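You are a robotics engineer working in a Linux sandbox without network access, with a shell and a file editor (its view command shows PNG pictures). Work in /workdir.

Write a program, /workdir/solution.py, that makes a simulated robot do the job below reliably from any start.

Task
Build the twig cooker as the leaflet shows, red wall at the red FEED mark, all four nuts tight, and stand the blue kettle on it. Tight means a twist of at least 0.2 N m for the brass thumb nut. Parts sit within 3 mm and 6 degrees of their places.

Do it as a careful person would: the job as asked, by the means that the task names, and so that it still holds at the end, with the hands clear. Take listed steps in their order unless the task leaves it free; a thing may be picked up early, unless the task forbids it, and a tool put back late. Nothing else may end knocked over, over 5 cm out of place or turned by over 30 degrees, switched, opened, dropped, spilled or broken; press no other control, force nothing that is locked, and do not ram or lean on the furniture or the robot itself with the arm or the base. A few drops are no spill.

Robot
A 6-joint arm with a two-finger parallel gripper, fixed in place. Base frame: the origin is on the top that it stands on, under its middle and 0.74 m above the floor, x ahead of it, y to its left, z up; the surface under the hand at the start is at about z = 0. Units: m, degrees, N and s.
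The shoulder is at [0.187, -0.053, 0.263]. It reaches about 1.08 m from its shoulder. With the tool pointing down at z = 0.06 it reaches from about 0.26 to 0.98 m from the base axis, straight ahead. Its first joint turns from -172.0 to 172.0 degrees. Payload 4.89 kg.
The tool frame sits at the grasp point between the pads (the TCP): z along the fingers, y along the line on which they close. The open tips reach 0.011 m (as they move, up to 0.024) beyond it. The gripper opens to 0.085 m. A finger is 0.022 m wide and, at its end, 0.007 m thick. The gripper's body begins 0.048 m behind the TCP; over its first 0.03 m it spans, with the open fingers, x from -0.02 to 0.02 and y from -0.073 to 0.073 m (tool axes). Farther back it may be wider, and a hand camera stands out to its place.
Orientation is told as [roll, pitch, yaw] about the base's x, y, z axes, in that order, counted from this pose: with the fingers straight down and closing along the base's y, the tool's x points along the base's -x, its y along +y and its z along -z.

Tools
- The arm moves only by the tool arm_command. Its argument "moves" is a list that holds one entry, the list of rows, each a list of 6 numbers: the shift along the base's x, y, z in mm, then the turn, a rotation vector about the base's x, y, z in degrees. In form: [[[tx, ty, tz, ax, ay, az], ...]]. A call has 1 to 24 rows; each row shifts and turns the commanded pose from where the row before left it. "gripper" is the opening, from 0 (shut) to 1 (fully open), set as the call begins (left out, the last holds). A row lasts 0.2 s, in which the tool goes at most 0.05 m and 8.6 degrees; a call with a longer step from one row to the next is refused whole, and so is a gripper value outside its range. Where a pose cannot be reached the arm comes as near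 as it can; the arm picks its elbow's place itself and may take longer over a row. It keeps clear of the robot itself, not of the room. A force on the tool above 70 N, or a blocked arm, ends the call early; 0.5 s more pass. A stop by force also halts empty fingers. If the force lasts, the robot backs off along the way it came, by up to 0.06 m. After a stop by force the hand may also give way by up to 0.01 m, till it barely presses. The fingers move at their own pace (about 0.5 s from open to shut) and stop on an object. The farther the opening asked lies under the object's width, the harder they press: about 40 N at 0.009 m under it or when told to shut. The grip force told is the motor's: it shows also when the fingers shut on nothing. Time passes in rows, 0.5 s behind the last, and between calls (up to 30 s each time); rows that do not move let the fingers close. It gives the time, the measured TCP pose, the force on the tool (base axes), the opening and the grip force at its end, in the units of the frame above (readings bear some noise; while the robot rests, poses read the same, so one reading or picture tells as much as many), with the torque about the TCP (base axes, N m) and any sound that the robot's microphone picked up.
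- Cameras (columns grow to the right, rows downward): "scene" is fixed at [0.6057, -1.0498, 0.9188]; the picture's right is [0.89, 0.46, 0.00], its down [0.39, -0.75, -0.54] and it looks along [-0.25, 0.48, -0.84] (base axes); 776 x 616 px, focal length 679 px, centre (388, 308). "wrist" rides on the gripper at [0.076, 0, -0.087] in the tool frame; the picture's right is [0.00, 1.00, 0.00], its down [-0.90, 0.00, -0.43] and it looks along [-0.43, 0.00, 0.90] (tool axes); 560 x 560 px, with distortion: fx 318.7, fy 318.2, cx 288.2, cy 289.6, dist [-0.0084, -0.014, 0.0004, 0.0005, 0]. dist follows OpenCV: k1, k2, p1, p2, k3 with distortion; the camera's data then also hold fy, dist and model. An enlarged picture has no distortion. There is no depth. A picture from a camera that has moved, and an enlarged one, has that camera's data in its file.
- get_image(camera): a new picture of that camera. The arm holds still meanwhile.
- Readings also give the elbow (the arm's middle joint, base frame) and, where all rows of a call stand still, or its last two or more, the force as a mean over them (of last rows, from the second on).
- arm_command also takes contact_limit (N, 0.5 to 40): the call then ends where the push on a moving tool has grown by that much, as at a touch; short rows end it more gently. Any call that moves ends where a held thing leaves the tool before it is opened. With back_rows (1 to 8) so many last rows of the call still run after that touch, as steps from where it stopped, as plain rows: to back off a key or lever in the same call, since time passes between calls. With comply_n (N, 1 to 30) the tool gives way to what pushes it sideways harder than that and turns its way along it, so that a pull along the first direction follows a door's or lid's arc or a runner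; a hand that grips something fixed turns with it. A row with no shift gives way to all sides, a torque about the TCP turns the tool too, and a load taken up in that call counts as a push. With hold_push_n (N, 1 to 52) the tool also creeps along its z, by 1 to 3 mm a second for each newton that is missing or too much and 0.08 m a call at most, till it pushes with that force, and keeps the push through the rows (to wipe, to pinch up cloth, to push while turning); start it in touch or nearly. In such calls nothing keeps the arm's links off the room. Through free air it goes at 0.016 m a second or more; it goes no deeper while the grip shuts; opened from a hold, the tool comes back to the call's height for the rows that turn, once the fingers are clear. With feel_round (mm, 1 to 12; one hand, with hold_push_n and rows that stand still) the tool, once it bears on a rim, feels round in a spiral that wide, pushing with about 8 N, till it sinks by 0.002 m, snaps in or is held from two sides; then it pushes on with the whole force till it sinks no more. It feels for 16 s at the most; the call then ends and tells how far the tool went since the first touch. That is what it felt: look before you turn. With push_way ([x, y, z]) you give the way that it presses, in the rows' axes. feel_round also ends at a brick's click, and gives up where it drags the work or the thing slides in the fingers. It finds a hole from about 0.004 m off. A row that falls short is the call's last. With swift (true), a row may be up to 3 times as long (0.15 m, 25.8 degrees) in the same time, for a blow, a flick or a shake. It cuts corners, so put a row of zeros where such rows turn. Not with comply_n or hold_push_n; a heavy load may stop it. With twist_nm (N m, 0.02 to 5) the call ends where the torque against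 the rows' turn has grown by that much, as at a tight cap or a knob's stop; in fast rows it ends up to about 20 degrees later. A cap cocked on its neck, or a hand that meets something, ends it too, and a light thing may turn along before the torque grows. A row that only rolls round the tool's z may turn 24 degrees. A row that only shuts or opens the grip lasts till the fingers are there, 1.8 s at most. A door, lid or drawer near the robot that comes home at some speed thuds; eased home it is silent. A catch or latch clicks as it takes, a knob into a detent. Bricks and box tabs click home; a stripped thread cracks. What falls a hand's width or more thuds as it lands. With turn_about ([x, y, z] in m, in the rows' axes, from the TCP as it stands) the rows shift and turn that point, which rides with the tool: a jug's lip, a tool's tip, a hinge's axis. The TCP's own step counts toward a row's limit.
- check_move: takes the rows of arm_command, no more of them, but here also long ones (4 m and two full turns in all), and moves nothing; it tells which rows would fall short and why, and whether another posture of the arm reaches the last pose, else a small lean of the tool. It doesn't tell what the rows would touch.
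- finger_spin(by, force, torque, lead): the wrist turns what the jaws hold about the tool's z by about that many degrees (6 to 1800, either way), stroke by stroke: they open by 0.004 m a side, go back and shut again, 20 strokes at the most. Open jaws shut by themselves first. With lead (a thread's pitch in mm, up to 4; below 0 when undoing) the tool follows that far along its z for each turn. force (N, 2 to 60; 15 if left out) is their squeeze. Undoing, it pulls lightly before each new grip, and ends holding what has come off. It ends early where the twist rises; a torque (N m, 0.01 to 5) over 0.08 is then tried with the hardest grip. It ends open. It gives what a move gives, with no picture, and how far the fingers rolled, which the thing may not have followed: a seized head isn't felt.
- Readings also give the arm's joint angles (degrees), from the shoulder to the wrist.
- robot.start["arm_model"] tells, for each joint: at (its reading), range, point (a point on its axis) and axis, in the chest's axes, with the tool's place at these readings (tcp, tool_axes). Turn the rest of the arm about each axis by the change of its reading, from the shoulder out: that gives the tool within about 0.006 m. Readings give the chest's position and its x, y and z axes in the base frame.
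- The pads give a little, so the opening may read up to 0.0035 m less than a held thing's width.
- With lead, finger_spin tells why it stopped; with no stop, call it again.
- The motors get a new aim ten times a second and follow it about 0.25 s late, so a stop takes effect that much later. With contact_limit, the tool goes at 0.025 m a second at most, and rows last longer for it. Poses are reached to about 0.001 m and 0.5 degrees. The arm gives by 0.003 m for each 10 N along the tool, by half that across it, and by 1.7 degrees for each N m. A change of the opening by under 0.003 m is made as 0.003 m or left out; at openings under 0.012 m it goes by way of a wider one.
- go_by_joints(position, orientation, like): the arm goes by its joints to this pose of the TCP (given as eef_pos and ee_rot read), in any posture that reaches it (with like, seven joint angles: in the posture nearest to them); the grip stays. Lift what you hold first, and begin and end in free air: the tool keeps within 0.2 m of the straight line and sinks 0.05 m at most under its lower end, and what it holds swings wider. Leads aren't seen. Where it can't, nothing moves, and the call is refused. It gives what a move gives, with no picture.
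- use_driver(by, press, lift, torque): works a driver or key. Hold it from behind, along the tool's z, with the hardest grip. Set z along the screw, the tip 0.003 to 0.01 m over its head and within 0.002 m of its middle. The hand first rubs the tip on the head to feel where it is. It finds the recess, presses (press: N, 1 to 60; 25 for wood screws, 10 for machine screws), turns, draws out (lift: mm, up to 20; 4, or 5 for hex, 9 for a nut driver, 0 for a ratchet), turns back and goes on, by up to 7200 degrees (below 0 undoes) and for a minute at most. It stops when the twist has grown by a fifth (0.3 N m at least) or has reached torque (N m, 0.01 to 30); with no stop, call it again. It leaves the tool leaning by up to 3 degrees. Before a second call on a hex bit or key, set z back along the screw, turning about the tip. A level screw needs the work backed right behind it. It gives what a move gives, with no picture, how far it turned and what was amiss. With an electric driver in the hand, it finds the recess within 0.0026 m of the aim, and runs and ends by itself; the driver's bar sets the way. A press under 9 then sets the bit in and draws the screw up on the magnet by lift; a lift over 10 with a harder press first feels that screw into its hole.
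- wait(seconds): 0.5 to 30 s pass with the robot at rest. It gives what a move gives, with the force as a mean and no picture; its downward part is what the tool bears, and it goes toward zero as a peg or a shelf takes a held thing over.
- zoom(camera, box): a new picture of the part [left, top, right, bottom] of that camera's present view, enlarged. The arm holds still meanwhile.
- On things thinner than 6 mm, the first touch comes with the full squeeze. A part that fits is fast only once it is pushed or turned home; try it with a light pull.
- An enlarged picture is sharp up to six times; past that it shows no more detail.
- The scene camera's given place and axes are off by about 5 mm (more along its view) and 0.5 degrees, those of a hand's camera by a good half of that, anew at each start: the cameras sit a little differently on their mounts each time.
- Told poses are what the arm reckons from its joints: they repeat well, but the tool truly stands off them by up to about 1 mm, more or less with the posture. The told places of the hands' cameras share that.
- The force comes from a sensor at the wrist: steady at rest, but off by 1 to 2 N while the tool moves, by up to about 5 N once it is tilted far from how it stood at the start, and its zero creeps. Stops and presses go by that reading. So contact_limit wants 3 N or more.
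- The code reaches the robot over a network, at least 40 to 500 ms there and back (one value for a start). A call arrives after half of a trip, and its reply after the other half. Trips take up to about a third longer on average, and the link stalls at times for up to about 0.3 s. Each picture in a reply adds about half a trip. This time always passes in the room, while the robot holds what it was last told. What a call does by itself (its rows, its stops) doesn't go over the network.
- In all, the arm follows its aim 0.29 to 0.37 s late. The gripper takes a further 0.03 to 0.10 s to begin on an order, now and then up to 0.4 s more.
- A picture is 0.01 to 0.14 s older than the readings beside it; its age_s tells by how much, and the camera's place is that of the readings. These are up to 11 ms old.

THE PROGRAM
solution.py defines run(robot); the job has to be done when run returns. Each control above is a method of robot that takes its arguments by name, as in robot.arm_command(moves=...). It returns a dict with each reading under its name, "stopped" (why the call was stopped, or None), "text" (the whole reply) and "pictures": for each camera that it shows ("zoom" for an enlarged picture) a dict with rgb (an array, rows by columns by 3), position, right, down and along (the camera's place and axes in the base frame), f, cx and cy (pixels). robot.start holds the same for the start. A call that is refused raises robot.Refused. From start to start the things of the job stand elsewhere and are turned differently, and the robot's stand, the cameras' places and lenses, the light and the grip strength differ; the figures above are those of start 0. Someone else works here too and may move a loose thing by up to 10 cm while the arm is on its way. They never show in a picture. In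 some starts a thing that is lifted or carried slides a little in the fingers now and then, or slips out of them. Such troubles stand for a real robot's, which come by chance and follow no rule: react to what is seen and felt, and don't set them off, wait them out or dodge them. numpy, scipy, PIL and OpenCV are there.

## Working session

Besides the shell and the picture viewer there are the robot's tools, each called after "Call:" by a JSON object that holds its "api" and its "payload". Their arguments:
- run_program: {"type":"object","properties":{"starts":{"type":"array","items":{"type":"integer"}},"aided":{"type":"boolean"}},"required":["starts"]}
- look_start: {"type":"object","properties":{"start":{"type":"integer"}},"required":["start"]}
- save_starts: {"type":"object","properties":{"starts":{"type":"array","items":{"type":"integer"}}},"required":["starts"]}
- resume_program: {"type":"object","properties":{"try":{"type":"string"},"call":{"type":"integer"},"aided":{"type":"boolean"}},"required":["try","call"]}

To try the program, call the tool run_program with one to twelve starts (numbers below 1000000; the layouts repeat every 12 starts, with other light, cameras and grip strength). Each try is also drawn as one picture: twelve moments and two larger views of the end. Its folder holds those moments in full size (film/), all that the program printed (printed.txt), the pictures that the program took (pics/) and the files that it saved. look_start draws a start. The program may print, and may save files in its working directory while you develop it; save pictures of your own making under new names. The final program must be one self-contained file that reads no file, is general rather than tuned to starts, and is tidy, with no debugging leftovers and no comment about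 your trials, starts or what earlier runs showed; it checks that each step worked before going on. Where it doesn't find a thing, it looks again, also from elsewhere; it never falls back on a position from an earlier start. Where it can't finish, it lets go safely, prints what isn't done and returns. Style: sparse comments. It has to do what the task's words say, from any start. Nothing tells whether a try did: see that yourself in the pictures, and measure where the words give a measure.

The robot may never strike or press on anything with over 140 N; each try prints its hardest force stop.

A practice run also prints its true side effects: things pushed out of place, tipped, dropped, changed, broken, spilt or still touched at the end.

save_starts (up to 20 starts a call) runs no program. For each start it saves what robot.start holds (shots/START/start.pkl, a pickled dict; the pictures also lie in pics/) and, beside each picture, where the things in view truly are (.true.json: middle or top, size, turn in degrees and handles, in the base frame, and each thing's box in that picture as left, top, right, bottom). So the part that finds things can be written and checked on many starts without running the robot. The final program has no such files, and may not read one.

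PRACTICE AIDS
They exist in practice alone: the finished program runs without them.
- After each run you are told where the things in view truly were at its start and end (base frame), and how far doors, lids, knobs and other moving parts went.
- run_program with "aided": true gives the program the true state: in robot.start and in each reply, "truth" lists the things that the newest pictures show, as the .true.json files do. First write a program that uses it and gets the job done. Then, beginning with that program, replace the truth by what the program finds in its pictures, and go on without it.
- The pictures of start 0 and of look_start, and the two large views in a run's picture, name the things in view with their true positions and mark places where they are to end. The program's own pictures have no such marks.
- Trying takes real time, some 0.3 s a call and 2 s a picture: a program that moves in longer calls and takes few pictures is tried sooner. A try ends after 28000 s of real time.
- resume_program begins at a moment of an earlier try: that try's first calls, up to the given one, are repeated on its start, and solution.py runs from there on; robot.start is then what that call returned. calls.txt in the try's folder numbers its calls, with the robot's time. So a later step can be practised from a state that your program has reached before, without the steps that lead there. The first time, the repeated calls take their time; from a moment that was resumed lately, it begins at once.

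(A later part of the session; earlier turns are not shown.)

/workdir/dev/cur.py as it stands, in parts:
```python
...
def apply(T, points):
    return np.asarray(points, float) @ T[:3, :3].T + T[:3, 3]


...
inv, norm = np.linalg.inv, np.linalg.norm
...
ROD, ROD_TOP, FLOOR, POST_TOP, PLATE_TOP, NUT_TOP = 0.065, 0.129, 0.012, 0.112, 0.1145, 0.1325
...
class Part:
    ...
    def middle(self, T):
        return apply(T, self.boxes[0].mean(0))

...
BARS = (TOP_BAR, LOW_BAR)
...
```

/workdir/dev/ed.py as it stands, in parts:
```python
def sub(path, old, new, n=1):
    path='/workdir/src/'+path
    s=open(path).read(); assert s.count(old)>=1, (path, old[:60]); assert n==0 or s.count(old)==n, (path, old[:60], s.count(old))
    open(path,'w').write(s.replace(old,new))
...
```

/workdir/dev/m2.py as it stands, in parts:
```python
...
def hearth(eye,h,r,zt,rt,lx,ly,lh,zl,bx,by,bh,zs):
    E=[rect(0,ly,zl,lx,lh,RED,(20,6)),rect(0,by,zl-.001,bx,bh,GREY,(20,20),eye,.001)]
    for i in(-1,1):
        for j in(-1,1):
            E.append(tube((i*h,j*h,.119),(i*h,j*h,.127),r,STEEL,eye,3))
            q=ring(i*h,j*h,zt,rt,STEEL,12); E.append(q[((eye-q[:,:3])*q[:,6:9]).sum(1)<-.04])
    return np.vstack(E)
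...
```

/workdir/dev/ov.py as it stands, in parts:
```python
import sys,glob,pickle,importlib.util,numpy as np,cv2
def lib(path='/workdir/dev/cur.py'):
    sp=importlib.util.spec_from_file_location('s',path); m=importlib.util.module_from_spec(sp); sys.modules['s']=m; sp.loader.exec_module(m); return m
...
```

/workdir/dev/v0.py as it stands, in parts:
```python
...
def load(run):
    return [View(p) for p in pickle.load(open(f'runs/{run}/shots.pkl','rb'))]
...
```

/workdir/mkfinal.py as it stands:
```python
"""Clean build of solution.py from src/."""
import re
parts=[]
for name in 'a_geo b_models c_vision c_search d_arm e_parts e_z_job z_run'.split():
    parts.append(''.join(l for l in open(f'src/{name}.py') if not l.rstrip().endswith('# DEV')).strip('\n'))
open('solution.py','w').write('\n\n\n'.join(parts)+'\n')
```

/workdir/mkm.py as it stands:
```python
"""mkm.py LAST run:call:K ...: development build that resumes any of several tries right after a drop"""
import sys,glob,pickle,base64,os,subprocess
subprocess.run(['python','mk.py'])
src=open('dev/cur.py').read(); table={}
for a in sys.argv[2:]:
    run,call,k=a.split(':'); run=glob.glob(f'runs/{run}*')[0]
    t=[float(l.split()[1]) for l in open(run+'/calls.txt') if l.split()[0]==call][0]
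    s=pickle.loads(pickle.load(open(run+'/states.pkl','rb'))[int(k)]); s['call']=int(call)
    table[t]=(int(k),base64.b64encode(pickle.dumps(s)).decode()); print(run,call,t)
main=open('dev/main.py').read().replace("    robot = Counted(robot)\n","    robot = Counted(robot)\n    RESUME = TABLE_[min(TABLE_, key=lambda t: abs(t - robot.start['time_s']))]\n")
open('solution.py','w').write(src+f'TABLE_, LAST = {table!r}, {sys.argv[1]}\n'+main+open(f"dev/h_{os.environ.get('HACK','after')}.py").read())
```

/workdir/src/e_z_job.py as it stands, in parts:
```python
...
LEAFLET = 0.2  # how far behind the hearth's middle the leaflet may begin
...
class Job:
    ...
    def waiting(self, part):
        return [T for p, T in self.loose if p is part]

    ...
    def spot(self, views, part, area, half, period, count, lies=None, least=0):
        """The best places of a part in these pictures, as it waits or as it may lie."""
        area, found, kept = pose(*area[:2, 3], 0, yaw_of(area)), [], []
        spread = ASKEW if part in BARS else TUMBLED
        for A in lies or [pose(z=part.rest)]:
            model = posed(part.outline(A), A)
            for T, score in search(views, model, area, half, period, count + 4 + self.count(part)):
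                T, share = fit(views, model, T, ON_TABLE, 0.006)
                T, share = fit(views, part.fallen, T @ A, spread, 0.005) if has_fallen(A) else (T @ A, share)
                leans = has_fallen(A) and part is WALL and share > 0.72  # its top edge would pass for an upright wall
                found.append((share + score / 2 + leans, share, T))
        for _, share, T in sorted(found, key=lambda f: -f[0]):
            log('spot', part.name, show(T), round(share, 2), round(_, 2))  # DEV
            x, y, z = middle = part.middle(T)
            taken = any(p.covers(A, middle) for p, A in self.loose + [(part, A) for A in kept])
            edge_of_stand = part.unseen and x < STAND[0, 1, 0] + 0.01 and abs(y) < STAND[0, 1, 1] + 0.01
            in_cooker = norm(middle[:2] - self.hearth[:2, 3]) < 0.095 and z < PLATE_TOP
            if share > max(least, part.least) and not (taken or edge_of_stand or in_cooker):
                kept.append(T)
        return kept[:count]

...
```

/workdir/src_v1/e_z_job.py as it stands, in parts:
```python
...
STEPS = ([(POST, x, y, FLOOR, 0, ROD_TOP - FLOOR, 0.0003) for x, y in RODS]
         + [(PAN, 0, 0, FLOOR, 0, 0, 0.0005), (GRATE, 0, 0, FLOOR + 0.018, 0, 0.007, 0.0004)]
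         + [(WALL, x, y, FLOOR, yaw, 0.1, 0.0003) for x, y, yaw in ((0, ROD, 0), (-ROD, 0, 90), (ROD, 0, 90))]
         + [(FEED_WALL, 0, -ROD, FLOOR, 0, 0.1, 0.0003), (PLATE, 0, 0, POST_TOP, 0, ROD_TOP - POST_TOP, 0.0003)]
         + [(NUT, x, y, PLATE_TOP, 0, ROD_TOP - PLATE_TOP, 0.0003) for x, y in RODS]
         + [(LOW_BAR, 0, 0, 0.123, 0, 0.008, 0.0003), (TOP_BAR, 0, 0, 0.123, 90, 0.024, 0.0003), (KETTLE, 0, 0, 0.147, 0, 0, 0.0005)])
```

```bash
cd /workdir && python dev/ov.py 041_start542 14 15 16 17 18 19 && grep -E "TROUBLE|NOTE|plan|truth " runs/041_start542/log.txt | cut -c1-150
```

```text
[691 1413s] truth format [{'name': 'cooker hearth', 'centre': [0.505, -0.309, 0.065], 'size': [0.176, 0.198, 0.129], 'yaw': 8.0, 'tilt': 0, 'foot_top_
[695 1422s] NOTE examined bar with its notch down [69]
[698 1430s] plan fallen bar 2.39 (280.41 -480.67 14.46 | 21.14 0.02 -178.82)
[698 1430s] plan fallen bar 17.32 (-50.00 0.00 23.30 | 180.00 0.00 180.00) (0.00 -68.00 132.50 | 0.00 0.00 -5.00)
[715 1470s] TROUBLE the bar with its notch down had fallen over
[717 1471s] truth [('pot bar', [0.515, -0.364, 0.134], -176.0, 90)]
[724 1484s] NOTE examined bar with its notch down []
[748 1526s] plan bar with its notch down 8.64 (21.00 0.00 36.00 | 180.00 0.00 180.00) (0.00 0.00 122.50 | 0.00 0.00 -90.00)
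[754 1544s] TROUBLE the arm did not get to [ 0.783 -0.069  0.046]: stopped in row 8: the force on the tool changed by as much as was asked; the comman
[756 1548s] truth [('pot bar', [0.515, -0.364, 0.134], -176.0, 90)]
[764 1565s] NOTE examined bar with its notch down []
[764 1565s] plan bar with its notch down 8.64 (21.00 0.00 36.00 | 180.00 0.00 180.00) (0.00 0.00 122.50 | 0.00 0.00 -90.00)
[771 1587s] TROUBLE the arm did not get to [ 0.775 -0.067  0.046]: stopped in row 7: the force on the tool changed by as much as was asked; the comman
[773 1591s] truth [('pot bar', [0.515, -0.364, 0.134], -176.0, 90)]
[804 1641s] NOTE examined bar with its notch down []
[828 1683s] plan bar with its notch down 8.64 (21.00 0.00 36.00 | 180.00 0.00 180.00) (0.00 0.00 122.50 | 0.00 0.00 -90.00)
[834 1701s] TROUBLE the arm did not get to [ 0.784 -0.063  0.046]: stopped in row 9: the force on the tool changed by as much as was asked; the comman
[836 1705s] truth [('pot bar', [0.515, -0.364, 0.134], -176.0, 90)]
[844 1723s] NOTE examined bar with its notch down []
[844 1723s] plan bar with its notch down 8.64 (21.00 0.00 36.00 | 180.00 0.00 180.00) (0.00 0.00 122.50 | 0.00 0.00 -90.00)
[852 1745s] TROUBLE the bar with its notch down is not where it was
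[854 1749s] truth [('pot bar', [0.515, -0.364, 0.134], -176.0, 90)]
[862 1767s] NOTE examined bar with its notch down []
[886 1809s] plan bar with its notch down 8.65 (21.00 0.00 36.00 | 180.00 0.00 180.00) (0.00 0.00 122.50 | 0.00 0.00 -90.00)
[893 1827s] TROUBLE the arm did not get to [ 0.784 -0.046  0.046]: stopped in row 7: the force on the tool changed by as much as was asked; the comman
[895 1831s] truth [('pot bar', [0.515, -0.364, 0.134], -176.0, 90)]
[903 1849s] NOTE examined bar with its notch down []
[903 1849s] plan bar with its notch down 9.53 (21.00 0.00 36.00 | 180.00 0.00 180.00) (0.00 0.00 122.50 | 0.00 0.00 -90.00)
[910 1872s] TROUBLE the arm did not get to [ 0.784 -0.044  0.046]: stopped in row 9: the force on the tool changed by as much as was asked; the comman
[912 1875s] truth [('pot bar', [0.515, -0.364, 0.134], -176.0, 90)]
[920 1893s] NOTE examined bar with its notch down []
[920 1893s] plan bar with its notch down 11.2 (-21.00 0.00 36.00 | 180.00 0.00 -0.00) (0.00 0.00 122.50 | 0.00 0.00 90.00)
[926 1913s] TROUBLE the arm did not get to [ 0.753 -0.039  0.045]: stopped in row 7: the force on the tool changed by as much as was asked; the comman
[928 1917s] truth [('pot bar', [0.515, -0.364, 0.134], -176.0, 90)]
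[935 1932s] NOTE examined bar with its notch down []
[935 1932s] plan bar with its notch down 11.37 (21.00 0.00 36.00 | 180.00 0.00 180.00) (0.00 0.00 122.50 | 0.00 0.00 -90.00)
[943 1955s] TROUBLE the bar with its notch down is not where it was
[945 1959s] truth [('pot bar', [0.515, -0.364, 0.134], -176.0, 90)]
[953 1977s] NOTE examined bar with its notch down []
[984 2043s] NOTE examined bar with its notch down [90]
[986 2049s] plan bar with its notch down 37.96 (-21.00 0.00 36.00 | 180.00 0.00 -0.00) (0.00 0.00 122.50 | 0.00 0.00 90.00)
[1013 2107s] NOTE second look
```

View /workdir/v/a.png

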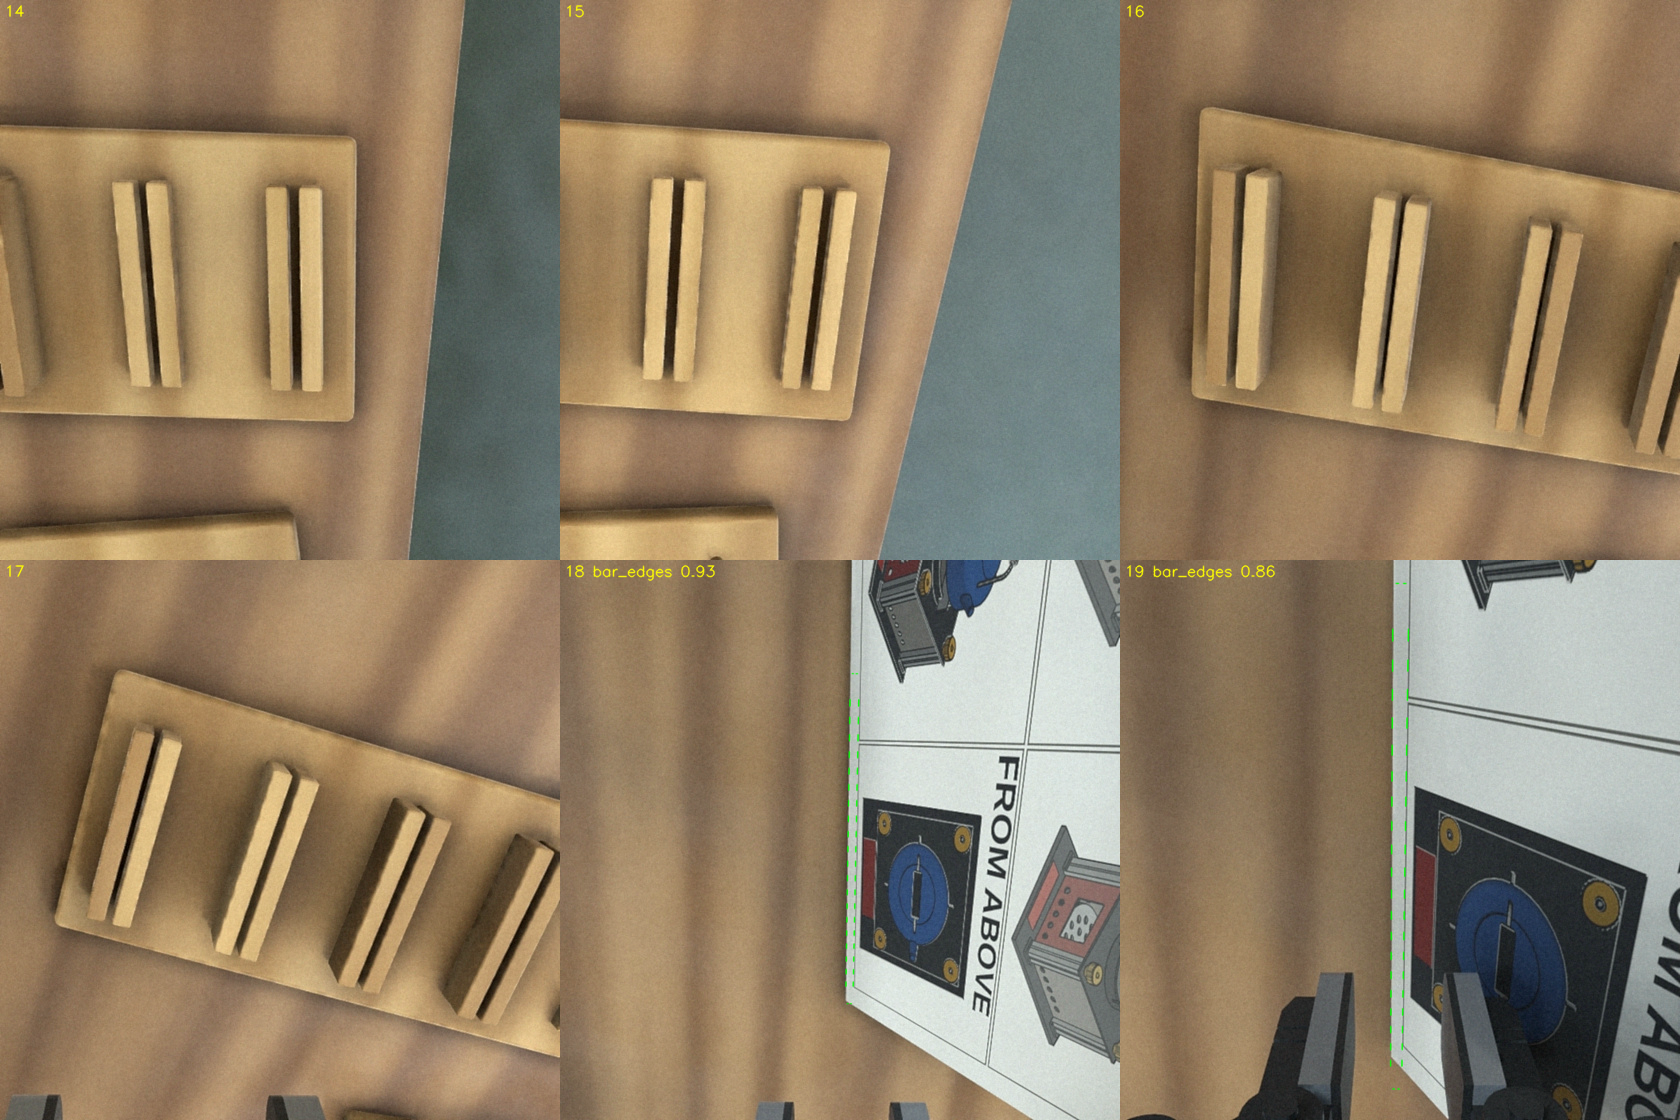

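```bash
cd /workdir && cat > /tmp/edit.py <<'EOF'
import sys; sys.path.insert(0,'/workdir/dev')
from ed import *
sub('e_z_job.py', """            in_cooker = norm(middle[:2] - self.hearth[:2, 3]) < 0.095 and z < PLATE_TOP
            if share > max(least, part.least) and not (taken or edge_of_stand or in_cooker):
""", """            edge_of_leaflet = part in BARS and apply(inv(self.hearth), middle)[1] > LEAFLET - 0.05
            in_cooker = norm(middle[:2] - self.hearth[:2, 3]) < 0.095 and z < PLATE_TOP
            if share > max(least, part.least) and not (taken or edge_of_stand or edge_of_leaflet or in_cooker):
""")
EOF
python /tmp/edit.py; cat > dev/h_after.py <<'EOF'
def HACK(job):
    k = len(job.built)
    part = STEPS[k][0]
    first = [job.waiting(part)[0]]
    real = job.install

    def install(*a):
        if first:
            job.origin = first.pop()
        return real(*a)
    job.install = install
EOF
python mkm.py 17 040_start545:652:16 040_start546:574:15 040_start547:674:15 040_start548:661:16 040_start549:619:15 040_start550:591:15 040_start551:603:15
python - <<'EOF'
import sys,glob,pickle,numpy as np
sys.path.insert(0,'/workdir/dev')
from ov import *
S=lib()
for r in sorted(glob.glob('/workdir/runs/040_*')):
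    s=pickle.loads(pickle.load(open(r+'/states.pkl','rb'))[2])
    H=np.linalg.inv(s['hearth'])
    print(r[-3:], {n:tuple((H@T)[:2,3].round(2)) for n,T in s['seen'] if 'bar' in n}, max((H@T)[1,3].round(2) for n,T in s['seen']))
EOF
```

```text
runs/040_start545 652 1312.2
runs/040_start546 574 1146.9
runs/040_start547 674 1340.2
runs/040_start548 661 1324.6
runs/040_start549 619 1175.7
runs/040_start550 591 1173.5
runs/040_start551 603 1268.7
540 {'bar with its notch down': (-0.2, -0.19), 'bar with its notch up': (-0.2, -0.24)} 0.09
541 {'bar with its notch down': (-0.19, -0.19), 'bar with its notch up': (-0.18, -0.24)} 0.15
542 {'bar with its notch down': (-0.28, -0.11), 'bar with its notch up': (-0.28, -0.16)} 0.09
543 {} 0.12
544 {'bar with its notch down': (-0.18, -0.09), 'bar with its notch up': (-0.18, -0.14)} 0.11
545 {'bar with its notch down': (-0.21, -0.15), 'bar with its notch up': (-0.21, -0.2)} 0.12
546 {'bar with its notch down': (-0.23, -0.11), 'bar with its notch up': (-0.23, -0.16)} 0.09
547 {'bar with its notch down': (-0.19, -0.1), 'bar with its notch up': (-0.19, -0.15)} 0.1
548 {'bar with its notch down': (-0.18, -0.19), 'bar with its notch up': (-0.16, -0.24)} 0.16
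549 {'bar with its notch down': (-0.23, -0.07), 'bar with its notch up': (-0.25, -0.11)} 0.15
550 {'bar with its notch down': (-0.17, -0.14), 'bar with its notch up': (-0.15, -0.19)} 0.12
551 {'bar with its notch down': (-0.24, 0.0), 'bar with its notch up': (-0.26, -0.04)} 0.19
```

Call:
{"api": "resume_program", "payload": {"try": "040_start545", "call": 652, "aided": true}}

```text
start 545: the program ran to its end; ended at 1462 s after 71 calls; force stops 0; side effects: none; picture: runs/043_start545/film.png
truly, at the start (base frame, m): cooker hearth middle [0.547, 0.148, 0.065], turned 40.0 degrees; grooved post middle [0.332, -0.212, 0.062], turned 34.0 degrees; grooved post middle [0.373, -0.184, 0.062], turned 34.0 degrees; grooved post middle [0.292, -0.154, 0.062], turned 34.0 degrees; grooved post middle [0.334, -0.126, 0.062], turned 34.0 degrees; feed wall middle [0.439, -0.052, 0.06], turned 44.0 degrees; vented wall middle [0.404, -0.016, 0.06], turned 44.0 degrees; vented wall middle [0.37, 0.02, 0.06], turned 44.0 degrees; vented wall middle [0.335, 0.056, 0.06], turned 44.0 degrees; ash pan middle [0.787, 0.158, 0.012], turned 49.0 degrees; fire grate middle [0.934, 0.323, 0.014], turned 55.0 degrees; top plate middle [0.698, 0.312, 0.01], turned 39.0 degrees; pot bar middle [0.508, -0.125, 0.022], turned 44.0 degrees; pot bar middle [0.474, -0.089, 0.022], turned 44.0 degrees; blue billy kettle middle [0.756, 0.505, 0.06], turned 128.0 degrees; brass thumb nut middle [0.636, 0.032, 0.009], turned 24.0 degrees
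truly, at the end (base frame, m): cooker hearth middle [0.546, 0.149, 0.065], turned 40.0 degrees; grooved post middle [0.63, 0.149, 0.062], turned -140.0 degrees; grooved post middle [0.531, 0.065, 0.062], turned 40.0 degrees; grooved post middle [0.447, 0.165, 0.062], turned 40.0 degrees; grooved post middle [0.547, 0.249, 0.062], turned 130.0 degrees; feed wall middle [0.581, 0.107, 0.062], turned 40.0 degrees; vented wall middle [0.589, 0.199, 0.062], turned -50.0 degrees; vented wall middle [0.489, 0.115, 0.062], turned -50.0 degrees; vented wall middle [0.497, 0.207, 0.062], turned 40.0 degrees; ash pan middle [0.539, 0.157, 0.024], turned 79.0 degrees; fire grate middle [0.539, 0.156, 0.044], turned 40.0 degrees; top plate middle [0.539, 0.157, 0.121], turned 40.0 degrees; pot bar middle [0.538, 0.157, 0.135], turned 40.0 degrees; pot bar middle [0.538, 0.158, 0.135], turned 130.0 degrees; blue billy kettle middle [0.756, 0.505, 0.06], turned 128.0 degrees; brass thumb nut middle [0.547, 0.249, 0.124], turned -50.0 degrees
the bar with its notch down had fallen over; trying again
```

Call:
{"api": "resume_program", "payload": {"try": "040_start546", "call": 574, "aided": true}}

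```text
start 546: the program ran to its end; ended at 1372 s after 110 calls; force stops 0; side effects: none; picture: runs/044_start546/film.png
truly, at the start (base frame, m): cooker hearth middle [0.324, -0.52, 0.065], turned 97.0 degrees; grooved post middle [0.37, -0.939, 0.062], turned 72.0 degrees; grooved post middle [0.385, -0.891, 0.062], turned 72.0 degrees; grooved post middle [0.303, -0.918, 0.062], turned 72.0 degrees; grooved post middle [0.318, -0.87, 0.062], turned 72.0 degrees; feed wall middle [0.398, -0.741, 0.06], turned 97.0 degrees; vented wall middle [0.349, -0.747, 0.06], turned 97.0 degrees; vented wall middle [0.299, -0.753, 0.06], turned 97.0 degrees; vented wall middle [0.249, -0.76, 0.06], turned 97.0 degrees; ash pan middle [0.462, -0.314, 0.012], turned 85.0 degrees; fire grate middle [0.416, -0.128, 0.014], turned 83.0 degrees; top plate middle [0.239, -0.307, 0.01], turned 107.0 degrees; pot bar middle [0.499, -0.729, 0.022], turned 97.0 degrees; pot bar middle [0.449, -0.735, 0.022], turned 97.0 degrees; blue billy kettle middle [0.24, -0.138, 0.06], turned 179.0 degrees; brass thumb nut middle [0.472, -0.601, 0.009], turned 88.0 degrees
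truly, at the end (base frame, m): cooker hearth middle [0.323, -0.519, 0.065], turned 96.0 degrees; grooved post middle [0.385, -0.578, 0.062], turned 7.0 degrees; grooved post middle [0.37, -0.449, 0.062], turned 97.0 degrees; grooved post middle [0.241, -0.463, 0.062], turned 96.0 degrees; grooved post middle [0.255, -0.592, 0.062], turned 96.0 degrees; feed wall middle [0.377, -0.514, 0.062], turned 96.0 degrees; vented wall middle [0.306, -0.457, 0.062], turned -174.0 degrees; vented wall middle [0.32, -0.585, 0.062], turned -174.0 degrees; vented wall middle [0.248, -0.528, 0.062], turned 96.0 degrees; ash pan middle [0.314, -0.521, 0.024], turned 55.0 degrees; fire grate middle [0.313, -0.52, 0.044], turned 96.0 degrees; top plate middle [0.312, -0.52, 0.121], turned -173.0 degrees; pot bar middle [0.313, -0.521, 0.135], turned -84.0 degrees; pot bar middle [0.313, -0.521, 0.135], turned -174.0 degrees; blue billy kettle middle [0.24, -0.138, 0.06], turned 179.0 degrees; brass thumb nut middle [0.384, -0.578, 0.124], turned 48.0 degrees
the fallen bar had to be drawn clear; trying again
the bar with its notch up had fallen over; trying again
```

Call:
{"api": "resume_program", "payload": {"try": "040_start548", "call": 661, "aided": true}}

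```text
start 548: the program ran to its end; ended at 1452 s after 60 calls; force stops 0; side effects: none; picture: runs/045_start548/film.png
truly, at the start (base frame, m): cooker hearth middle [0.296, -0.52, 0.065], turned 77.0 degrees; grooved post middle [0.38, -0.939, 0.062], turned 69.0 degrees; grooved post middle [0.398, -0.893, 0.062], turned 69.0 degrees; grooved post middle [0.314, -0.914, 0.062], turned 69.0 degrees; grooved post middle [0.332, -0.867, 0.062], turned 69.0 degrees; feed wall middle [0.379, -0.745, 0.06], turned 99.0 degrees; vented wall middle [0.33, -0.753, 0.06], turned 99.0 degrees; vented wall middle [0.28, -0.761, 0.06], turned 99.0 degrees; vented wall middle [0.231, -0.769, 0.06], turned 99.0 degrees; ash pan middle [0.43, -0.321, 0.012], turned 75.0 degrees; fire grate middle [0.419, -0.12, 0.014], turned 103.0 degrees; top plate middle [0.237, -0.3, 0.01], turned 75.0 degrees; pot bar middle [0.479, -0.728, 0.022], turned 99.0 degrees; pot bar middle [0.43, -0.736, 0.022], turned 99.0 degrees; blue billy kettle middle [0.212, -0.092, 0.06], turned -166.0 degrees; brass thumb nut middle [0.499, -0.631, 0.009], turned 87.0 degrees
truly, at the end (base frame, m): cooker hearth middle [0.296, -0.518, 0.065], turned 77.0 degrees; grooved post middle [0.335, -0.593, 0.062], turned -12.0 degrees; grooved post middle [0.363, -0.466, 0.062], turned 77.0 degrees; grooved post middle [0.236, -0.438, 0.062], turned 77.0 degrees; grooved post middle [0.208, -0.565, 0.062], turned 76.0 degrees; feed wall middle [0.349, -0.529, 0.062], turned 77.0 degrees; vented wall middle [0.301, -0.452, 0.062], turned 167.0 degrees; vented wall middle [0.272, -0.579, 0.062], turned 167.0 degrees; vented wall middle [0.222, -0.501, 0.062], turned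 78.0 degrees; ash pan middle [0.287, -0.515, 0.024], turned 45.0 degrees; fire grate middle [0.286, -0.516, 0.044], turned 77.0 degrees; top plate middle [0.285, -0.516, 0.121], turned 77.0 degrees; pot bar middle [0.285, -0.516, 0.135], turned -102.0 degrees; pot bar middle [0.285, -0.516, 0.135], turned -12.0 degrees; blue billy kettle middle [0.212, -0.092, 0.06], turned -166.0 degrees; brass thumb nut middle [0.335, -0.593, 0.124], turned 70.0 degrees
the bar with its notch down had fallen over; trying again
```

Call:
{"api": "resume_program", "payload": {"try": "040_start549", "call": 619, "aided": true}}

```text
start 549: the program ran to its end; ended at 1387 s after 109 calls; force stops 0; side effects: none; picture: runs/046_start549/film.png
truly, at the start (base frame, m): cooker hearth middle [0.289, -0.531, 0.065], turned 104.0 degrees; grooved post middle [0.281, -0.898, 0.062], turned 99.0 degrees; grooved post middle [0.273, -0.849, 0.062], turned 99.0 degrees; grooved post middle [0.212, -0.909, 0.062], turned 99.0 degrees; grooved post middle [0.204, -0.86, 0.062], turned 99.0 degrees; feed wall middle [0.345, -0.735, 0.06], turned 83.0 degrees; vented wall middle [0.295, -0.728, 0.06], turned 83.0 degrees; vented wall middle [0.246, -0.722, 0.06], turned 83.0 degrees; vented wall middle [0.196, -0.715, 0.06], turned 83.0 degrees; ash pan middle [0.4, -0.316, 0.012], turned 90.0 degrees; fire grate middle [0.435, -0.122, 0.014], turned 79.0 degrees; top plate middle [0.227, -0.301, 0.01], turned 73.0 degrees; pot bar middle [0.445, -0.748, 0.022], turned 83.0 degrees; pot bar middle [0.395, -0.741, 0.022], turned 83.0 degrees; blue billy kettle middle [0.231, -0.085, 0.06], turned 153.0 degrees; brass thumb nut middle [0.469, -0.635, 0.009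], turned 87.0 degrees
truly, at the end (base frame, m): cooker hearth middle [0.288, -0.53, 0.065], turned 104.0 degrees; grooved post middle [0.357, -0.58, 0.062], turned 104.0 degrees; grooved post middle [0.199, -0.485, 0.062], turned 105.0 degrees; grooved post middle [0.325, -0.454, 0.062], turned 105.0 degrees; grooved post middle [0.23, -0.611, 0.062], turned 103.0 degrees; feed wall middle [0.341, -0.517, 0.062], turned 104.0 degrees; vented wall middle [0.263, -0.469, 0.062], turned 14.0 degrees; vented wall middle [0.294, -0.596, 0.062], turned 13.0 degrees; vented wall middle [0.215, -0.548, 0.062], turned 104.0 degrees; ash pan middle [0.277, -0.533, 0.024], turned 55.0 degrees; fire grate middle [0.278, -0.533, 0.044], turned 104.0 degrees; top plate middle [0.278, -0.533, 0.121], turned 14.0 degrees; pot bar middle [0.278, -0.532, 0.135], turned -76.0 degrees; pot bar middle [0.277, -0.533, 0.135], turned 14.0 degrees; blue billy kettle middle [0.231, -0.085, 0.06], turned 153.0 degrees; brass thumb nut middle [0.325, -0.454, 0.124], turned 82.0 degrees
the fallen bar had to be drawn clear; trying again
the bar with its notch up had fallen over; trying again
```

Call:
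{"api": "resume_program", "payload": {"try": "040_start550", "call": 591, "aided": true}}

```text
start 550: the program ran to its end; ended at 1407 s after 126 calls; force stops 0; side effects: none; picture: runs/047_start550/film.png
truly, at the start (base frame, m): cooker hearth middle [0.293, -0.542, 0.065], turned 85.0 degrees; grooved post middle [0.319, -0.915, 0.062], turned 97.0 degrees; grooved post middle [0.313, -0.866, 0.062], turned 97.0 degrees; grooved post middle [0.25, -0.924, 0.062], turned 97.0 degrees; grooved post middle [0.243, -0.875, 0.062], turned 97.0 degrees; feed wall middle [0.361, -0.732, 0.06], turned 103.0 degrees; vented wall middle [0.312, -0.743, 0.06], turned 103.0 degrees; vented wall middle [0.263, -0.754, 0.06], turned 103.0 degrees; vented wall middle [0.215, -0.765, 0.06], turned 103.0 degrees; ash pan middle [0.42, -0.311, 0.012], turned 102.0 degrees; fire grate middle [0.456, -0.132, 0.014], turned 76.0 degrees; top plate middle [0.246, -0.288, 0.01], turned 95.0 degrees; pot bar middle [0.46, -0.71, 0.022], turned 103.0 degrees; pot bar middle [0.411, -0.721, 0.022], turned 103.0 degrees; blue billy kettle middle [0.198, -0.089, 0.06], turned -158.0 degrees; brass thumb nut middle [0.46, -0.611, 0.009], turned 82.0 degrees
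truly, at the end (base frame, m): cooker hearth middle [0.293, -0.541, 0.065], turned 85.0 degrees; grooved post middle [0.342, -0.61, 0.062], turned 85.0 degrees; grooved post middle [0.223, -0.469, 0.062], turned 85.0 degrees; grooved post middle [0.353, -0.48, 0.062], turned 85.0 degrees; grooved post middle [0.212, -0.599, 0.062], turned 85.0 degrees; feed wall middle [0.347, -0.545, 0.062], turned 85.0 degrees; vented wall middle [0.289, -0.475, 0.062], turned 175.0 degrees; vented wall middle [0.278, -0.605, 0.062], turned 175.0 degrees; ash pan middle [0.283, -0.54, 0.024], turned 77.0 degrees; fire grate middle [0.282, -0.539, 0.044], turned 84.0 degrees; top plate middle [0.282, -0.541, 0.121], turned 85.0 degrees; pot bar middle [0.283, -0.541, 0.135], turned -95.0 degrees; pot bar middle [0.283, -0.541, 0.135], turned 174.0 degrees; blue billy kettle middle [0.198, -0.089, 0.06], turned -158.0 degrees; brass thumb nut middle [0.341, -0.61, 0.124], turned 155.0 degrees; brass thumb nut middle [0.352, -0.481, 0.124], turned 67.0 degrees
the bar with its notch up had fallen over; trying again
```

```bash
cd /workdir && python mkfinal.py && awk 'length>120{print FILENAME": "FNR": "length}' solution.py; grep -n -E "DEV|log\(|tag\(|keep\(|show\(|TRUTH|open\(" solution.py; wc -l solution.py; python -c "import solution" && python -m pyflakes solution.py 2>&1 | head; for r in 043_start545 044_start546 045_start548 046_start549 047_start550; do echo == $r; grep -E "TROUBLE|NOTE|plan|truth \[" runs/$r/log.txt | cut -c1-150; done
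```

```text
1390 solution.py
python3.13: No module named pyflakes
== 043_start545
[659 1325s] NOTE examined bar with its notch down [73]
[662 1333s] plan fallen bar 15.83 (530.40 -80.45 13.39 | -17.09 9.10 31.19)
[662 1333s] plan fallen bar 28.49 (16.67 0.00 23.30 | 180.00 0.00 180.00) (0.00 -68.00 132.50 | 0.00 0.00 -5.00)
[679 1373s] TROUBLE the bar with its notch down had fallen over
[681 1374s] truth [('pot bar', [0.583, 0.105, 0.134], 35.0, 90)]
[688 1387s] NOTE examined bar with its notch down [90]
[690 1393s] plan bar with its notch down 38.63 (-21.00 0.00 36.00 | 180.00 0.00 -0.00) (0.00 0.00 122.50 | 0.00 0.00 90.00)
[719 1456s] NOTE second look
== 044_start546
[581 1160s] NOTE examined bar with its notch up [90]
[584 1168s] plan fallen bar 165.1 (470.08 -687.82 9.48 | -0.20 -0.15 -86.86)
[584 1168s] plan fallen bar 47.94 (-20.00 0.00 27.00 | 180.00 0.00 -90.00)
[591 1189s] TROUBLE the fallen bar had to be drawn clear
[594 1192s] truth [('pot bar', [0.469, -0.689, 0.012], 94.0, 90), ('pot bar', [0.448, -0.735, 0.022], 98.0, 180)]
[601 1204s] NOTE examined bar with its notch up [90]
[604 1213s] plan fallen bar 0.1 (470.04 -689.02 9.65 | -0.27 -0.11 -86.67)
[604 1213s] plan fallen bar 115.32 (-50.00 0.00 23.30 | 180.00 0.00 -0.00) (0.00 -68.00 132.50 | 0.00 0.00 5.00)
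[622 1258s] TROUBLE the bar with its notch up had fallen over
[624 1260s] truth [('pot bar', [0.381, -0.513, 0.134], -79.0, 90), ('pot bar', [0.448, -0.735, 0.022], 98.0, 180)]
[631 1274s] NOTE examined bar with its notch up [90]
[633 1279s] plan bar with its notch up 41.1 (0.00 0.00 36.00 | 180.00 0.00 -0.00) (0.00 0.00 122.50 | 0.00 0.00 0.00)
[655 1318s] NOTE second look
[657 1322s] plan bar with its notch down 8.85 (-21.00 0.00 36.00 | 180.00 0.00 -0.00) (0.00 0.00 122.50 | 0.00 0.00 90.00)
== 045_start548
[668 1338s] NOTE examined bar with its notch down [95]
[671 1346s] plan fallen bar 18.72 (365.24 -671.97 24.60 | -4.79 -10.48 -54.33)
[671 1346s] plan fallen bar 31.31 (16.67 0.00 23.30 | 180.00 0.00 -0.00) (0.00 -68.00 132.50 | 0.00 0.00 5.00)
[687 1384s] TROUBLE the bar with its notch down had fallen over
[689 1385s] truth [('pot bar', [0.352, -0.532, 0.134], -98.0, 90)]
[696 1398s] NOTE examined bar with its notch down [90]
[698 1403s] plan bar with its notch down 39.35 (-21.00 0.00 36.00 | 180.00 0.00 -0.00) (0.00 0.00 122.50 | 0.00 0.00 90.00)
== 046_start549
[626 1189s] NOTE examined bar with its notch up [90]
[629 1196s] plan fallen bar 162.14 (423.06 -702.18 9.81 | 0.36 0.01 -98.29)
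[629 1196s] plan fallen bar 39.1 (20.00 4.00 27.00 | 180.00 0.00 -90.00)
[636 1217s] TROUBLE the fallen bar had to be drawn clear
[639 1219s] truth [('pot bar', [0.423, -0.705, 0.012], 81.0, 90), ('pot bar', [0.394, -0.741, 0.022], 83.0, 180)]
[646 1231s] NOTE examined bar with its notch up [90]
[649 1239s] plan fallen bar 0.14 (423.48 -705.56 9.84 | -0.21 0.00 -98.82)
[649 1239s] plan fallen bar 15.25 (-50.00 0.00 23.30 | 180.00 0.00 -0.00) (0.00 -68.00 132.50 | 0.00 0.00 0.00)
[666 1281s] TROUBLE the bar with its notch up had fallen over
[668 1282s] truth [('pot bar', [0.344, -0.518, 0.134], -76.0, 90), ('pot bar', [0.394, -0.741, 0.022], 83.0, 180)]
[675 1295s] NOTE examined bar with its notch up [90]
[677 1301s] plan bar with its notch up 40.26 (0.00 0.00 36.00 | 180.00 0.00 -0.00) (0.00 0.00 122.50 | 0.00 0.00 0.00)
[704 1346s] plan bar with its notch down 8.91 (-21.00 0.00 36.00 | 180.00 0.00 -0.00) (0.00 0.00 122.50 | 0.00 0.00 -90.00)
== 047_start550
[598 1186s] NOTE examined bar with its notch up []
[634 1254s] NOTE examined bar with its notch up [96]
[638 1263s] plan fallen bar 2.0 (424.65 -583.26 6.76 | 5.92 -5.29 127.28)
[638 1263s] plan fallen bar 14.55 (-16.67 0.00 23.30 | 180.00 0.00 -0.00) (0.00 -68.00 132.50 | 0.00 0.00 5.00)
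[654 1299s] TROUBLE the bar with its notch up had fallen over
[656 1300s] truth [('pot bar', [0.35, -0.545, 0.134], -90.0, 90), ('pot bar', [0.41, -0.721, 0.022], 103.0, 180)]
[663 1312s] NOTE examined bar with its notch up [90]
[665 1319s] plan bar with its notch up 39.9 (0.00 0.00 36.00 | 180.00 0.00 -0.00) (0.00 0.00 122.50 | 0.00 0.00 0.00)
[689 1359s] NOTE second look
[691 1362s] plan bar with its notch down 8.77 (-21.00 0.00 36.00 | 180.00 0.00 -0.00) (0.00 0.00 122.50 | 0.00 0.00 90.00)
```

```bash
cd /workdir && cp solution.py dev/final_4.py && rm -rf src_v8 && cp -r src src_v8 && md5sum solution.py
```

```text
4c711950ba66aadcf22ea6381a64a24a  solution.py
```

Call:
{"api": "run_program", "payload": {"starts": [600,601,602,603,604,605], "aided": false}}

```text
start 600: the program ran to its end; ended at 1186 s after 635 calls; force stops 0; side effects: none; picture: runs/048_start600/film.png
truly, at the start (base frame, m): cooker hearth middle [0.278, -0.517, 0.065], turned 85.0 degrees; grooved post middle [0.353, -0.955, 0.062], turned 62.0 degrees; grooved post middle [0.377, -0.911, 0.062], turned 62.0 degrees; grooved post middle [0.292, -0.922, 0.062], turned 62.0 degrees; grooved post middle [0.315, -0.878, 0.062], turned 62.0 degrees; feed wall middle [0.393, -0.727, 0.06], turned 86.0 degrees; vented wall middle [0.343, -0.723, 0.06], turned 86.0 degrees; vented wall middle [0.293, -0.719, 0.06], turned 86.0 degrees; vented wall middle [0.243, -0.715, 0.06], turned 86.0 degrees; ash pan middle [0.446, -0.292, 0.012], turned 84.0 degrees; fire grate middle [0.448, -0.118, 0.014], turned 95.0 degrees; top plate middle [0.239, -0.276, 0.01], turned 87.0 degrees; pot bar middle [0.493, -0.735, 0.022], turned 86.0 degrees; pot bar middle [0.444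, -0.731, 0.022], turned 86.0 degrees; blue billy kettle middle [0.198, -0.107, 0.06], turned 167.0 degrees; brass thumb nut middle [0.503, -0.608, 0.009], turned 83.0 degrees
truly, at the end (base frame, m): cooker hearth middle [0.277, -0.516, 0.065], turned 86.0 degrees; grooved post middle [0.326, -0.585, 0.062], turned -5.0 degrees; grooved post middle [0.336, -0.455, 0.062], turned 86.0 degrees; grooved post middle [0.206, -0.445, 0.062], turned 85.0 degrees; feed wall middle [0.331, -0.521, 0.062], turned 86.0 degrees; vented wall middle [0.271, -0.45, 0.062], turned 175.0 degrees; vented wall middle [0.26, -0.581, 0.062], turned 176.0 degrees; top plate middle [0.266, -0.516, 0.121], turned 85.0 degrees; pot bar middle [0.266, -0.515, 0.135], turned 85.0 degrees; pot bar middle [0.265, -0.515, 0.135], turned 175.0 degrees; blue billy kettle middle [0.266, -0.504, 0.206], turned 86.0 degrees; brass thumb nut middle [0.326, -0.585, 0.124], turned 37.0 degrees; brass thumb nut middle [0.336, -0.455, 0.124], turned 26.0 degrees; brass thumb nut middle [0.196, -0.575, 0.124], turned -168.0 degrees; brass thumb nut middle [0.206, -0.446, 0.124], turned 38.0 degrees; cooker leaflet middle [-0.007, -0.509, 0.133], turned 96.0 degrees
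The cooker is built and the kettle stands on it.

start 601: the program ran to its end; ended at 1373 s after 684 calls; force stops 0; side effects: none; picture: runs/048_start601/film.png
truly, at the start (base frame, m): cooker hearth middle [0.309, -0.528, 0.065], turned 75.0 degrees; grooved post middle [0.358, -0.946, 0.062], turned 81.0 degrees; grooved post middle [0.366, -0.897, 0.062], turned 81.0 degrees; grooved post middle [0.289, -0.936, 0.062], turned 81.0 degrees; grooved post middle [0.297, -0.886, 0.062], turned 81.0 degrees; feed wall middle [0.385, -0.761, 0.06], turned 92.0 degrees; vented wall middle [0.335, -0.763, 0.06], turned 92.0 degrees; vented wall middle [0.285, -0.764, 0.06], turned 92.0 degrees; vented wall middle [0.235, -0.766, 0.06], turned 92.0 degrees; ash pan middle [0.429, -0.313, 0.012], turned 73.0 degrees; fire grate middle [0.429, -0.127, 0.014], turned 85.0 degrees; top plate middle [0.261, -0.284, 0.01], turned 92.0 degrees; pot bar middle [0.486, -0.758, 0.022], turned 92.0 degrees; pot bar middle [0.436, -0.76, 0.022], turned 92.0 degrees; blue billy kettle middle [0.25, -0.092, 0.06], turned 161.0 degrees; brass thumb nut middle [0.496, -0.598, 0.009], turned 87.0 degrees
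truly, at the end (base frame, m): cooker hearth middle [0.308, -0.527, 0.065], turned 75.0 degrees; grooved post middle [0.377, -0.478, 0.062], turned 74.0 degrees; grooved post middle [0.252, -0.445, 0.062], turned 75.0 degrees; grooved post middle [0.343, -0.604, 0.062], turned -103.0 degrees; grooved post middle [0.218, -0.57, 0.062], turned 74.0 degrees; feed wall middle [0.36, -0.542, 0.062], turned 75.0 degrees; vented wall middle [0.28, -0.588, 0.062], turned 165.0 degrees; ash pan middle [0.297, -0.524, 0.024], turned 14.0 degrees; fire grate middle [0.298, -0.524, 0.044], turned 75.0 degrees; top plate middle [0.297, -0.524, 0.121], turned 165.0 degrees; pot bar middle [0.297, -0.524, 0.135], turned 75.0 degrees; pot bar middle [0.297, -0.523, 0.135], turned 165.0 degrees; blue billy kettle middle [0.295, -0.534, 0.206], turned -105.0 degrees; brass thumb nut middle [0.343, -0.604, 0.124], turned 38.0 degrees; brass thumb nut middle [0.378, -0.479, 0.124], turned 44.0 degrees; brass thumb nut middle [0.252, -0.444, 0.124], turned 70.0 degrees
the arm did not get to [ 0.379 -0.476  0.253]: stopped in row 5: the held thing left the tool; the commanded pose is now the measured one; trying again
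the post had fallen over; trying again
the ash pan is not where it was; trying again
The cooker is built and the kettle stands on it.

start 602: the program ran to its end; ended at 1160 s after 623 calls; force stops 0; side effects: none; picture: runs/048_start602/film.png
truly, at the start (base frame, m): cooker hearth middle [0.506, -0.31, 0.065], turned 8.0 degrees; grooved post middle [0.083, -0.489, 0.062], turned 9.0 degrees; grooved post middle [0.133, -0.481, 0.062], turned 9.0 degrees; grooved post middle [0.072, -0.42, 0.062], turned 9.0 degrees; grooved post middle [0.121, -0.412, 0.062], turned 9.0 degrees; feed wall middle [0.241, -0.401, 0.06], turned 3.0 degrees; vented wall middle [0.238, -0.351, 0.06], turned 3.0 degrees; vented wall middle [0.235, -0.302, 0.06], turned 3.0 degrees; vented wall middle [0.232, -0.252, 0.06], turned 3.0 degrees; ash pan middle [0.684, -0.443, 0.012], turned 2.0 degrees; fire grate middle [0.835, -0.45, 0.014], turned 12.0 degrees; top plate middle [0.713, -0.235, 0.01], turned -1.0 degrees; pot bar middle [0.246, -0.502, 0.022], turned 3.0 degrees; pot bar middle [0.243, -0.452, 0.022], turned 3.0 degrees; blue billy kettle middle [0.89, -0.28, 0.06], turned 72.0 degrees; brass thumb nut middle [0.36, -0.416, 0.009], turned 6.0 degrees
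truly, at the end (base frame, m): cooker hearth middle [0.505, -0.309, 0.065], turned 8.0 degrees; grooved post middle [0.578, -0.353, 0.062], turned 99.0 degrees; grooved post middle [0.449, -0.372, 0.062], turned 8.0 degrees; grooved post middle [0.43, -0.244, 0.062], turned 99.0 degrees; grooved post middle [0.559, -0.225, 0.062], turned 9.0 degrees; feed wall middle [0.514, -0.363, 0.062], turned 8.0 degrees; vented wall middle [0.569, -0.289, 0.062], turned -82.0 degrees; vented wall middle [0.44, -0.308, 0.062], turned -82.0 degrees; vented wall middle [0.495, -0.234, 0.062], turned 8.0 degrees; ash pan middle [0.504, -0.298, 0.024], turned -30.0 degrees; fire grate middle [0.504, -0.299, 0.044], turned 11.0 degrees; top plate middle [0.504, -0.299, 0.121], turned 8.0 degrees; pot bar middle [0.504, -0.299, 0.135], turned 8.0 degrees; pot bar middle [0.504, -0.299, 0.135], turned -82.0 degrees; blue billy kettle middle [0.515, -0.296, 0.206], turned 8.0 degrees; brass thumb nut middle [0.43, -0.243, 0.124], turned 22.0 degrees
stopped in row 8: the held thing left the tool; the commanded pose is now the measured one; trying again
stopped in row 8: the held thing left the tool; the commanded pose is now the measured one; trying again
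The cooker is built and the kettle stands on it.

start 603: the program ran to its end; ended at 1270 s after 635 calls; force stops 0; side effects: none; picture: runs/048_start603/film.png
truly, at the start (base frame, m): cooker hearth middle [0.554, 0.098, 0.065], turned 46.0 degrees; grooved post middle [0.329, -0.225, 0.062], turned 49.0 degrees; grooved post middle [0.362, -0.187, 0.062], turned 49.0 degrees; grooved post middle [0.276, -0.179, 0.062], turned 49.0 degrees; grooved post middle [0.309, -0.141, 0.062], turned 49.0 degrees; feed wall middle [0.419, -0.069, 0.06], turned 37.0 degrees; vented wall middle [0.389, -0.029, 0.06], turned 37.0 degrees; vented wall middle [0.359, 0.011, 0.06], turned 37.0 degrees; vented wall middle [0.329, 0.051, 0.06], turned 37.0 degrees; ash pan middle [0.821, 0.165, 0.012], turned 49.0 degrees; fire grate middle [0.872, 0.337, 0.014], turned 20.0 degrees; top plate middle [0.66, 0.303, 0.01], turned 48.0 degrees; pot bar middle [0.48, -0.15, 0.022], turned 37.0 degrees; pot bar middle [0.45, -0.11, 0.022], turned 37.0 degrees; blue billy kettle middle [0.728, 0.49, 0.06], turned 135.0 degrees; brass thumb nut middle [0.606, -0.088, 0.009], turned 35.0 degrees
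truly, at the end (base frame, m): cooker hearth middle [0.552, 0.098, 0.065], turned 47.0 degrees; grooved post middle [0.637, 0.108, 0.062], turned 137.0 degrees; grooved post middle [0.547, 0.013, 0.062], turned 46.0 degrees; grooved post middle [0.453, 0.103, 0.062], turned 136.0 degrees; grooved post middle [0.542, 0.197, 0.062], turned 137.0 degrees; feed wall middle [0.593, 0.061, 0.062], turned 47.0 degrees; vented wall middle [0.59, 0.153, 0.062], turned -43.0 degrees; vented wall middle [0.5, 0.058, 0.062], turned -43.0 degrees; ash pan middle [0.545, 0.105, 0.024], turned 18.0 degrees; fire grate middle [0.545, 0.106, 0.044], turned 46.0 degrees; top plate middle [0.545, 0.106, 0.121], turned 47.0 degrees; pot bar middle [0.545, 0.106, 0.135], turned 47.0 degrees; pot bar middle [0.545, 0.106, 0.135], turned -43.0 degrees; blue billy kettle middle [0.552, 0.113, 0.206], turned 47.0 degrees; brass thumb nut middle [0.453, 0.103, 0.124], turned 27.0 degrees; brass thumb nut middle [0.542, 0.197, 0.124], turned -70.0 degrees
the top plate is not in its place; trying again
The cooker is built and the kettle stands on it.

start 604: the program ran to its end; ended at 1199 s after 615 calls; force stops 0; side effects: none; picture: runs/048_start604/film.png
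truly, at the start (base frame, m): cooker hearth middle [0.316, -0.539, 0.065], turned 83.0 degrees; grooved post middle [0.314, -0.902, 0.062], turned 100.0 degrees; grooved post middle [0.305, -0.852, 0.062], turned 100.0 degrees; grooved post middle [0.245, -0.914, 0.062], turned 100.0 degrees; grooved post middle [0.236, -0.865, 0.062], turned 100.0 degrees; feed wall middle [0.32, -0.722, 0.06], turned 85.0 degrees; vented wall middle [0.27, -0.718, 0.06], turned 85.0 degrees; vented wall middle [0.22, -0.714, 0.06], turned 85.0 degrees; vented wall middle [0.17, -0.71, 0.06], turned 85.0 degrees; ash pan middle [0.409, -0.331, 0.012], turned 91.0 degrees; fire grate middle [0.457, -0.166, 0.014], turned 82.0 degrees; top plate middle [0.226, -0.326, 0.01], turned 88.0 degrees; pot bar middle [0.42, -0.73, 0.022], turned 85.0 degrees; pot bar middle [0.371, -0.726, 0.022], turned 85.0 degrees; blue billy kettle middle [0.271, -0.122, 0.06], turned -170.0 degrees; brass thumb nut middle [0.483, -0.67, 0.009], turned 126.0 degrees
truly, at the end (base frame, m): cooker hearth middle [0.315, -0.539, 0.065], turned 83.0 degrees; grooved post middle [0.361, -0.609, 0.062], turned 83.0 degrees; grooved post middle [0.377, -0.48, 0.062], turned 83.0 degrees; grooved post middle [0.232, -0.594, 0.062], turned 84.0 degrees; feed wall middle [0.369, -0.545, 0.062], turned 83.0 degrees; vented wall middle [0.297, -0.602, 0.062], turned 173.0 degrees; ash pan middle [0.305, -0.537, 0.024], turned 63.0 degrees; fire grate middle [0.305, -0.537, 0.044], turned 78.0 degrees; top plate middle [0.305, -0.537, 0.121], turned 83.0 degrees; pot bar middle [0.305, -0.537, 0.135], turned 83.0 degrees; pot bar middle [0.305, -0.537, 0.135], turned 173.0 degrees; blue billy kettle middle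 [0.305, -0.527, 0.206], turned 84.0 degrees; brass thumb nut middle [0.361, -0.61, 0.124], turned 52.0 degrees; brass thumb nut middle [0.377, -0.481, 0.124], turned 62.0 degrees; brass thumb nut middle [0.248, -0.465, 0.124], turned 64.0 degrees; brass thumb nut middle [0.232, -0.594, 0.124], turned 41.0 degrees
The cooker is built and the kettle stands on it.

start 605: the program ran to its end; ended at 1239 s after 666 calls; force stops 0; side effects: none; picture: runs/048_start605/film.png
truly, at the start (base frame, m): cooker hearth middle [0.547, 0.149, 0.065], turned 40.0 degrees; grooved post middle [0.332, -0.212, 0.062], turned 34.0 degrees; grooved post middle [0.373, -0.184, 0.062], turned 34.0 degrees; grooved post middle [0.293, -0.154, 0.062], turned 34.0 degrees; grooved post middle [0.334, -0.126, 0.062], turned 34.0 degrees; feed wall middle [0.439, -0.052, 0.06], turned 44.0 degrees; vented wall middle [0.404, -0.016, 0.06], turned 44.0 degrees; vented wall middle [0.37, 0.02, 0.06], turned 44.0 degrees; vented wall middle [0.335, 0.057, 0.06], turned 44.0 degrees; ash pan middle [0.787, 0.158, 0.012], turned 49.0 degrees; fire grate middle [0.934, 0.323, 0.014], turned 55.0 degrees; top plate middle [0.698, 0.312, 0.01], turned 39.0 degrees; pot bar middle [0.508, -0.125, 0.022], turned 44.0 degrees; pot bar middle [0.474, -0.089, 0.022], turned 44.0 degrees; blue billy kettle middle [0.755, 0.506, 0.06], turned 129.0 degrees; brass thumb nut middle [0.636, 0.032, 0.009], turned 24.0 degrees
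truly, at the end (base frame, m): cooker hearth middle [0.545, 0.149, 0.065], turned 40.0 degrees; grooved post middle [0.629, 0.149, 0.062], turned -140.0 degrees; grooved post middle [0.53, 0.066, 0.062], turned 42.0 degrees; grooved post middle [0.446, 0.165, 0.062], turned 40.0 degrees; feed wall middle [0.58, 0.109, 0.062], turned 40.0 degrees; vented wall middle [0.588, 0.2, 0.062], turned -50.0 degrees; vented wall middle [0.488, 0.116, 0.062], turned -50.0 degrees; vented wall middle [0.496, 0.207, 0.062], turned 40.0 degrees; ash pan middle [0.538, 0.158, 0.024], turned 75.0 degrees; fire grate middle [0.538, 0.157, 0.044], turned 40.0 degrees; top plate middle [0.537, 0.157, 0.121], turned 40.0 degrees; pot bar middle [0.537, 0.157, 0.135], turned 40.0 degrees; pot bar middle [0.537, 0.158, 0.135], turned -50.0 degrees; blue billy kettle middle [0.547, 0.164, 0.206], turned 39.0 degrees; brass thumb nut middle [0.546, 0.249, 0.124], turned -46.0 degrees; brass thumb nut middle [0.63, 0.149, 0.124], turned 52.0 degrees
the top plate is not where it was; trying again
The cooker is built and the kettle stands on it.
```

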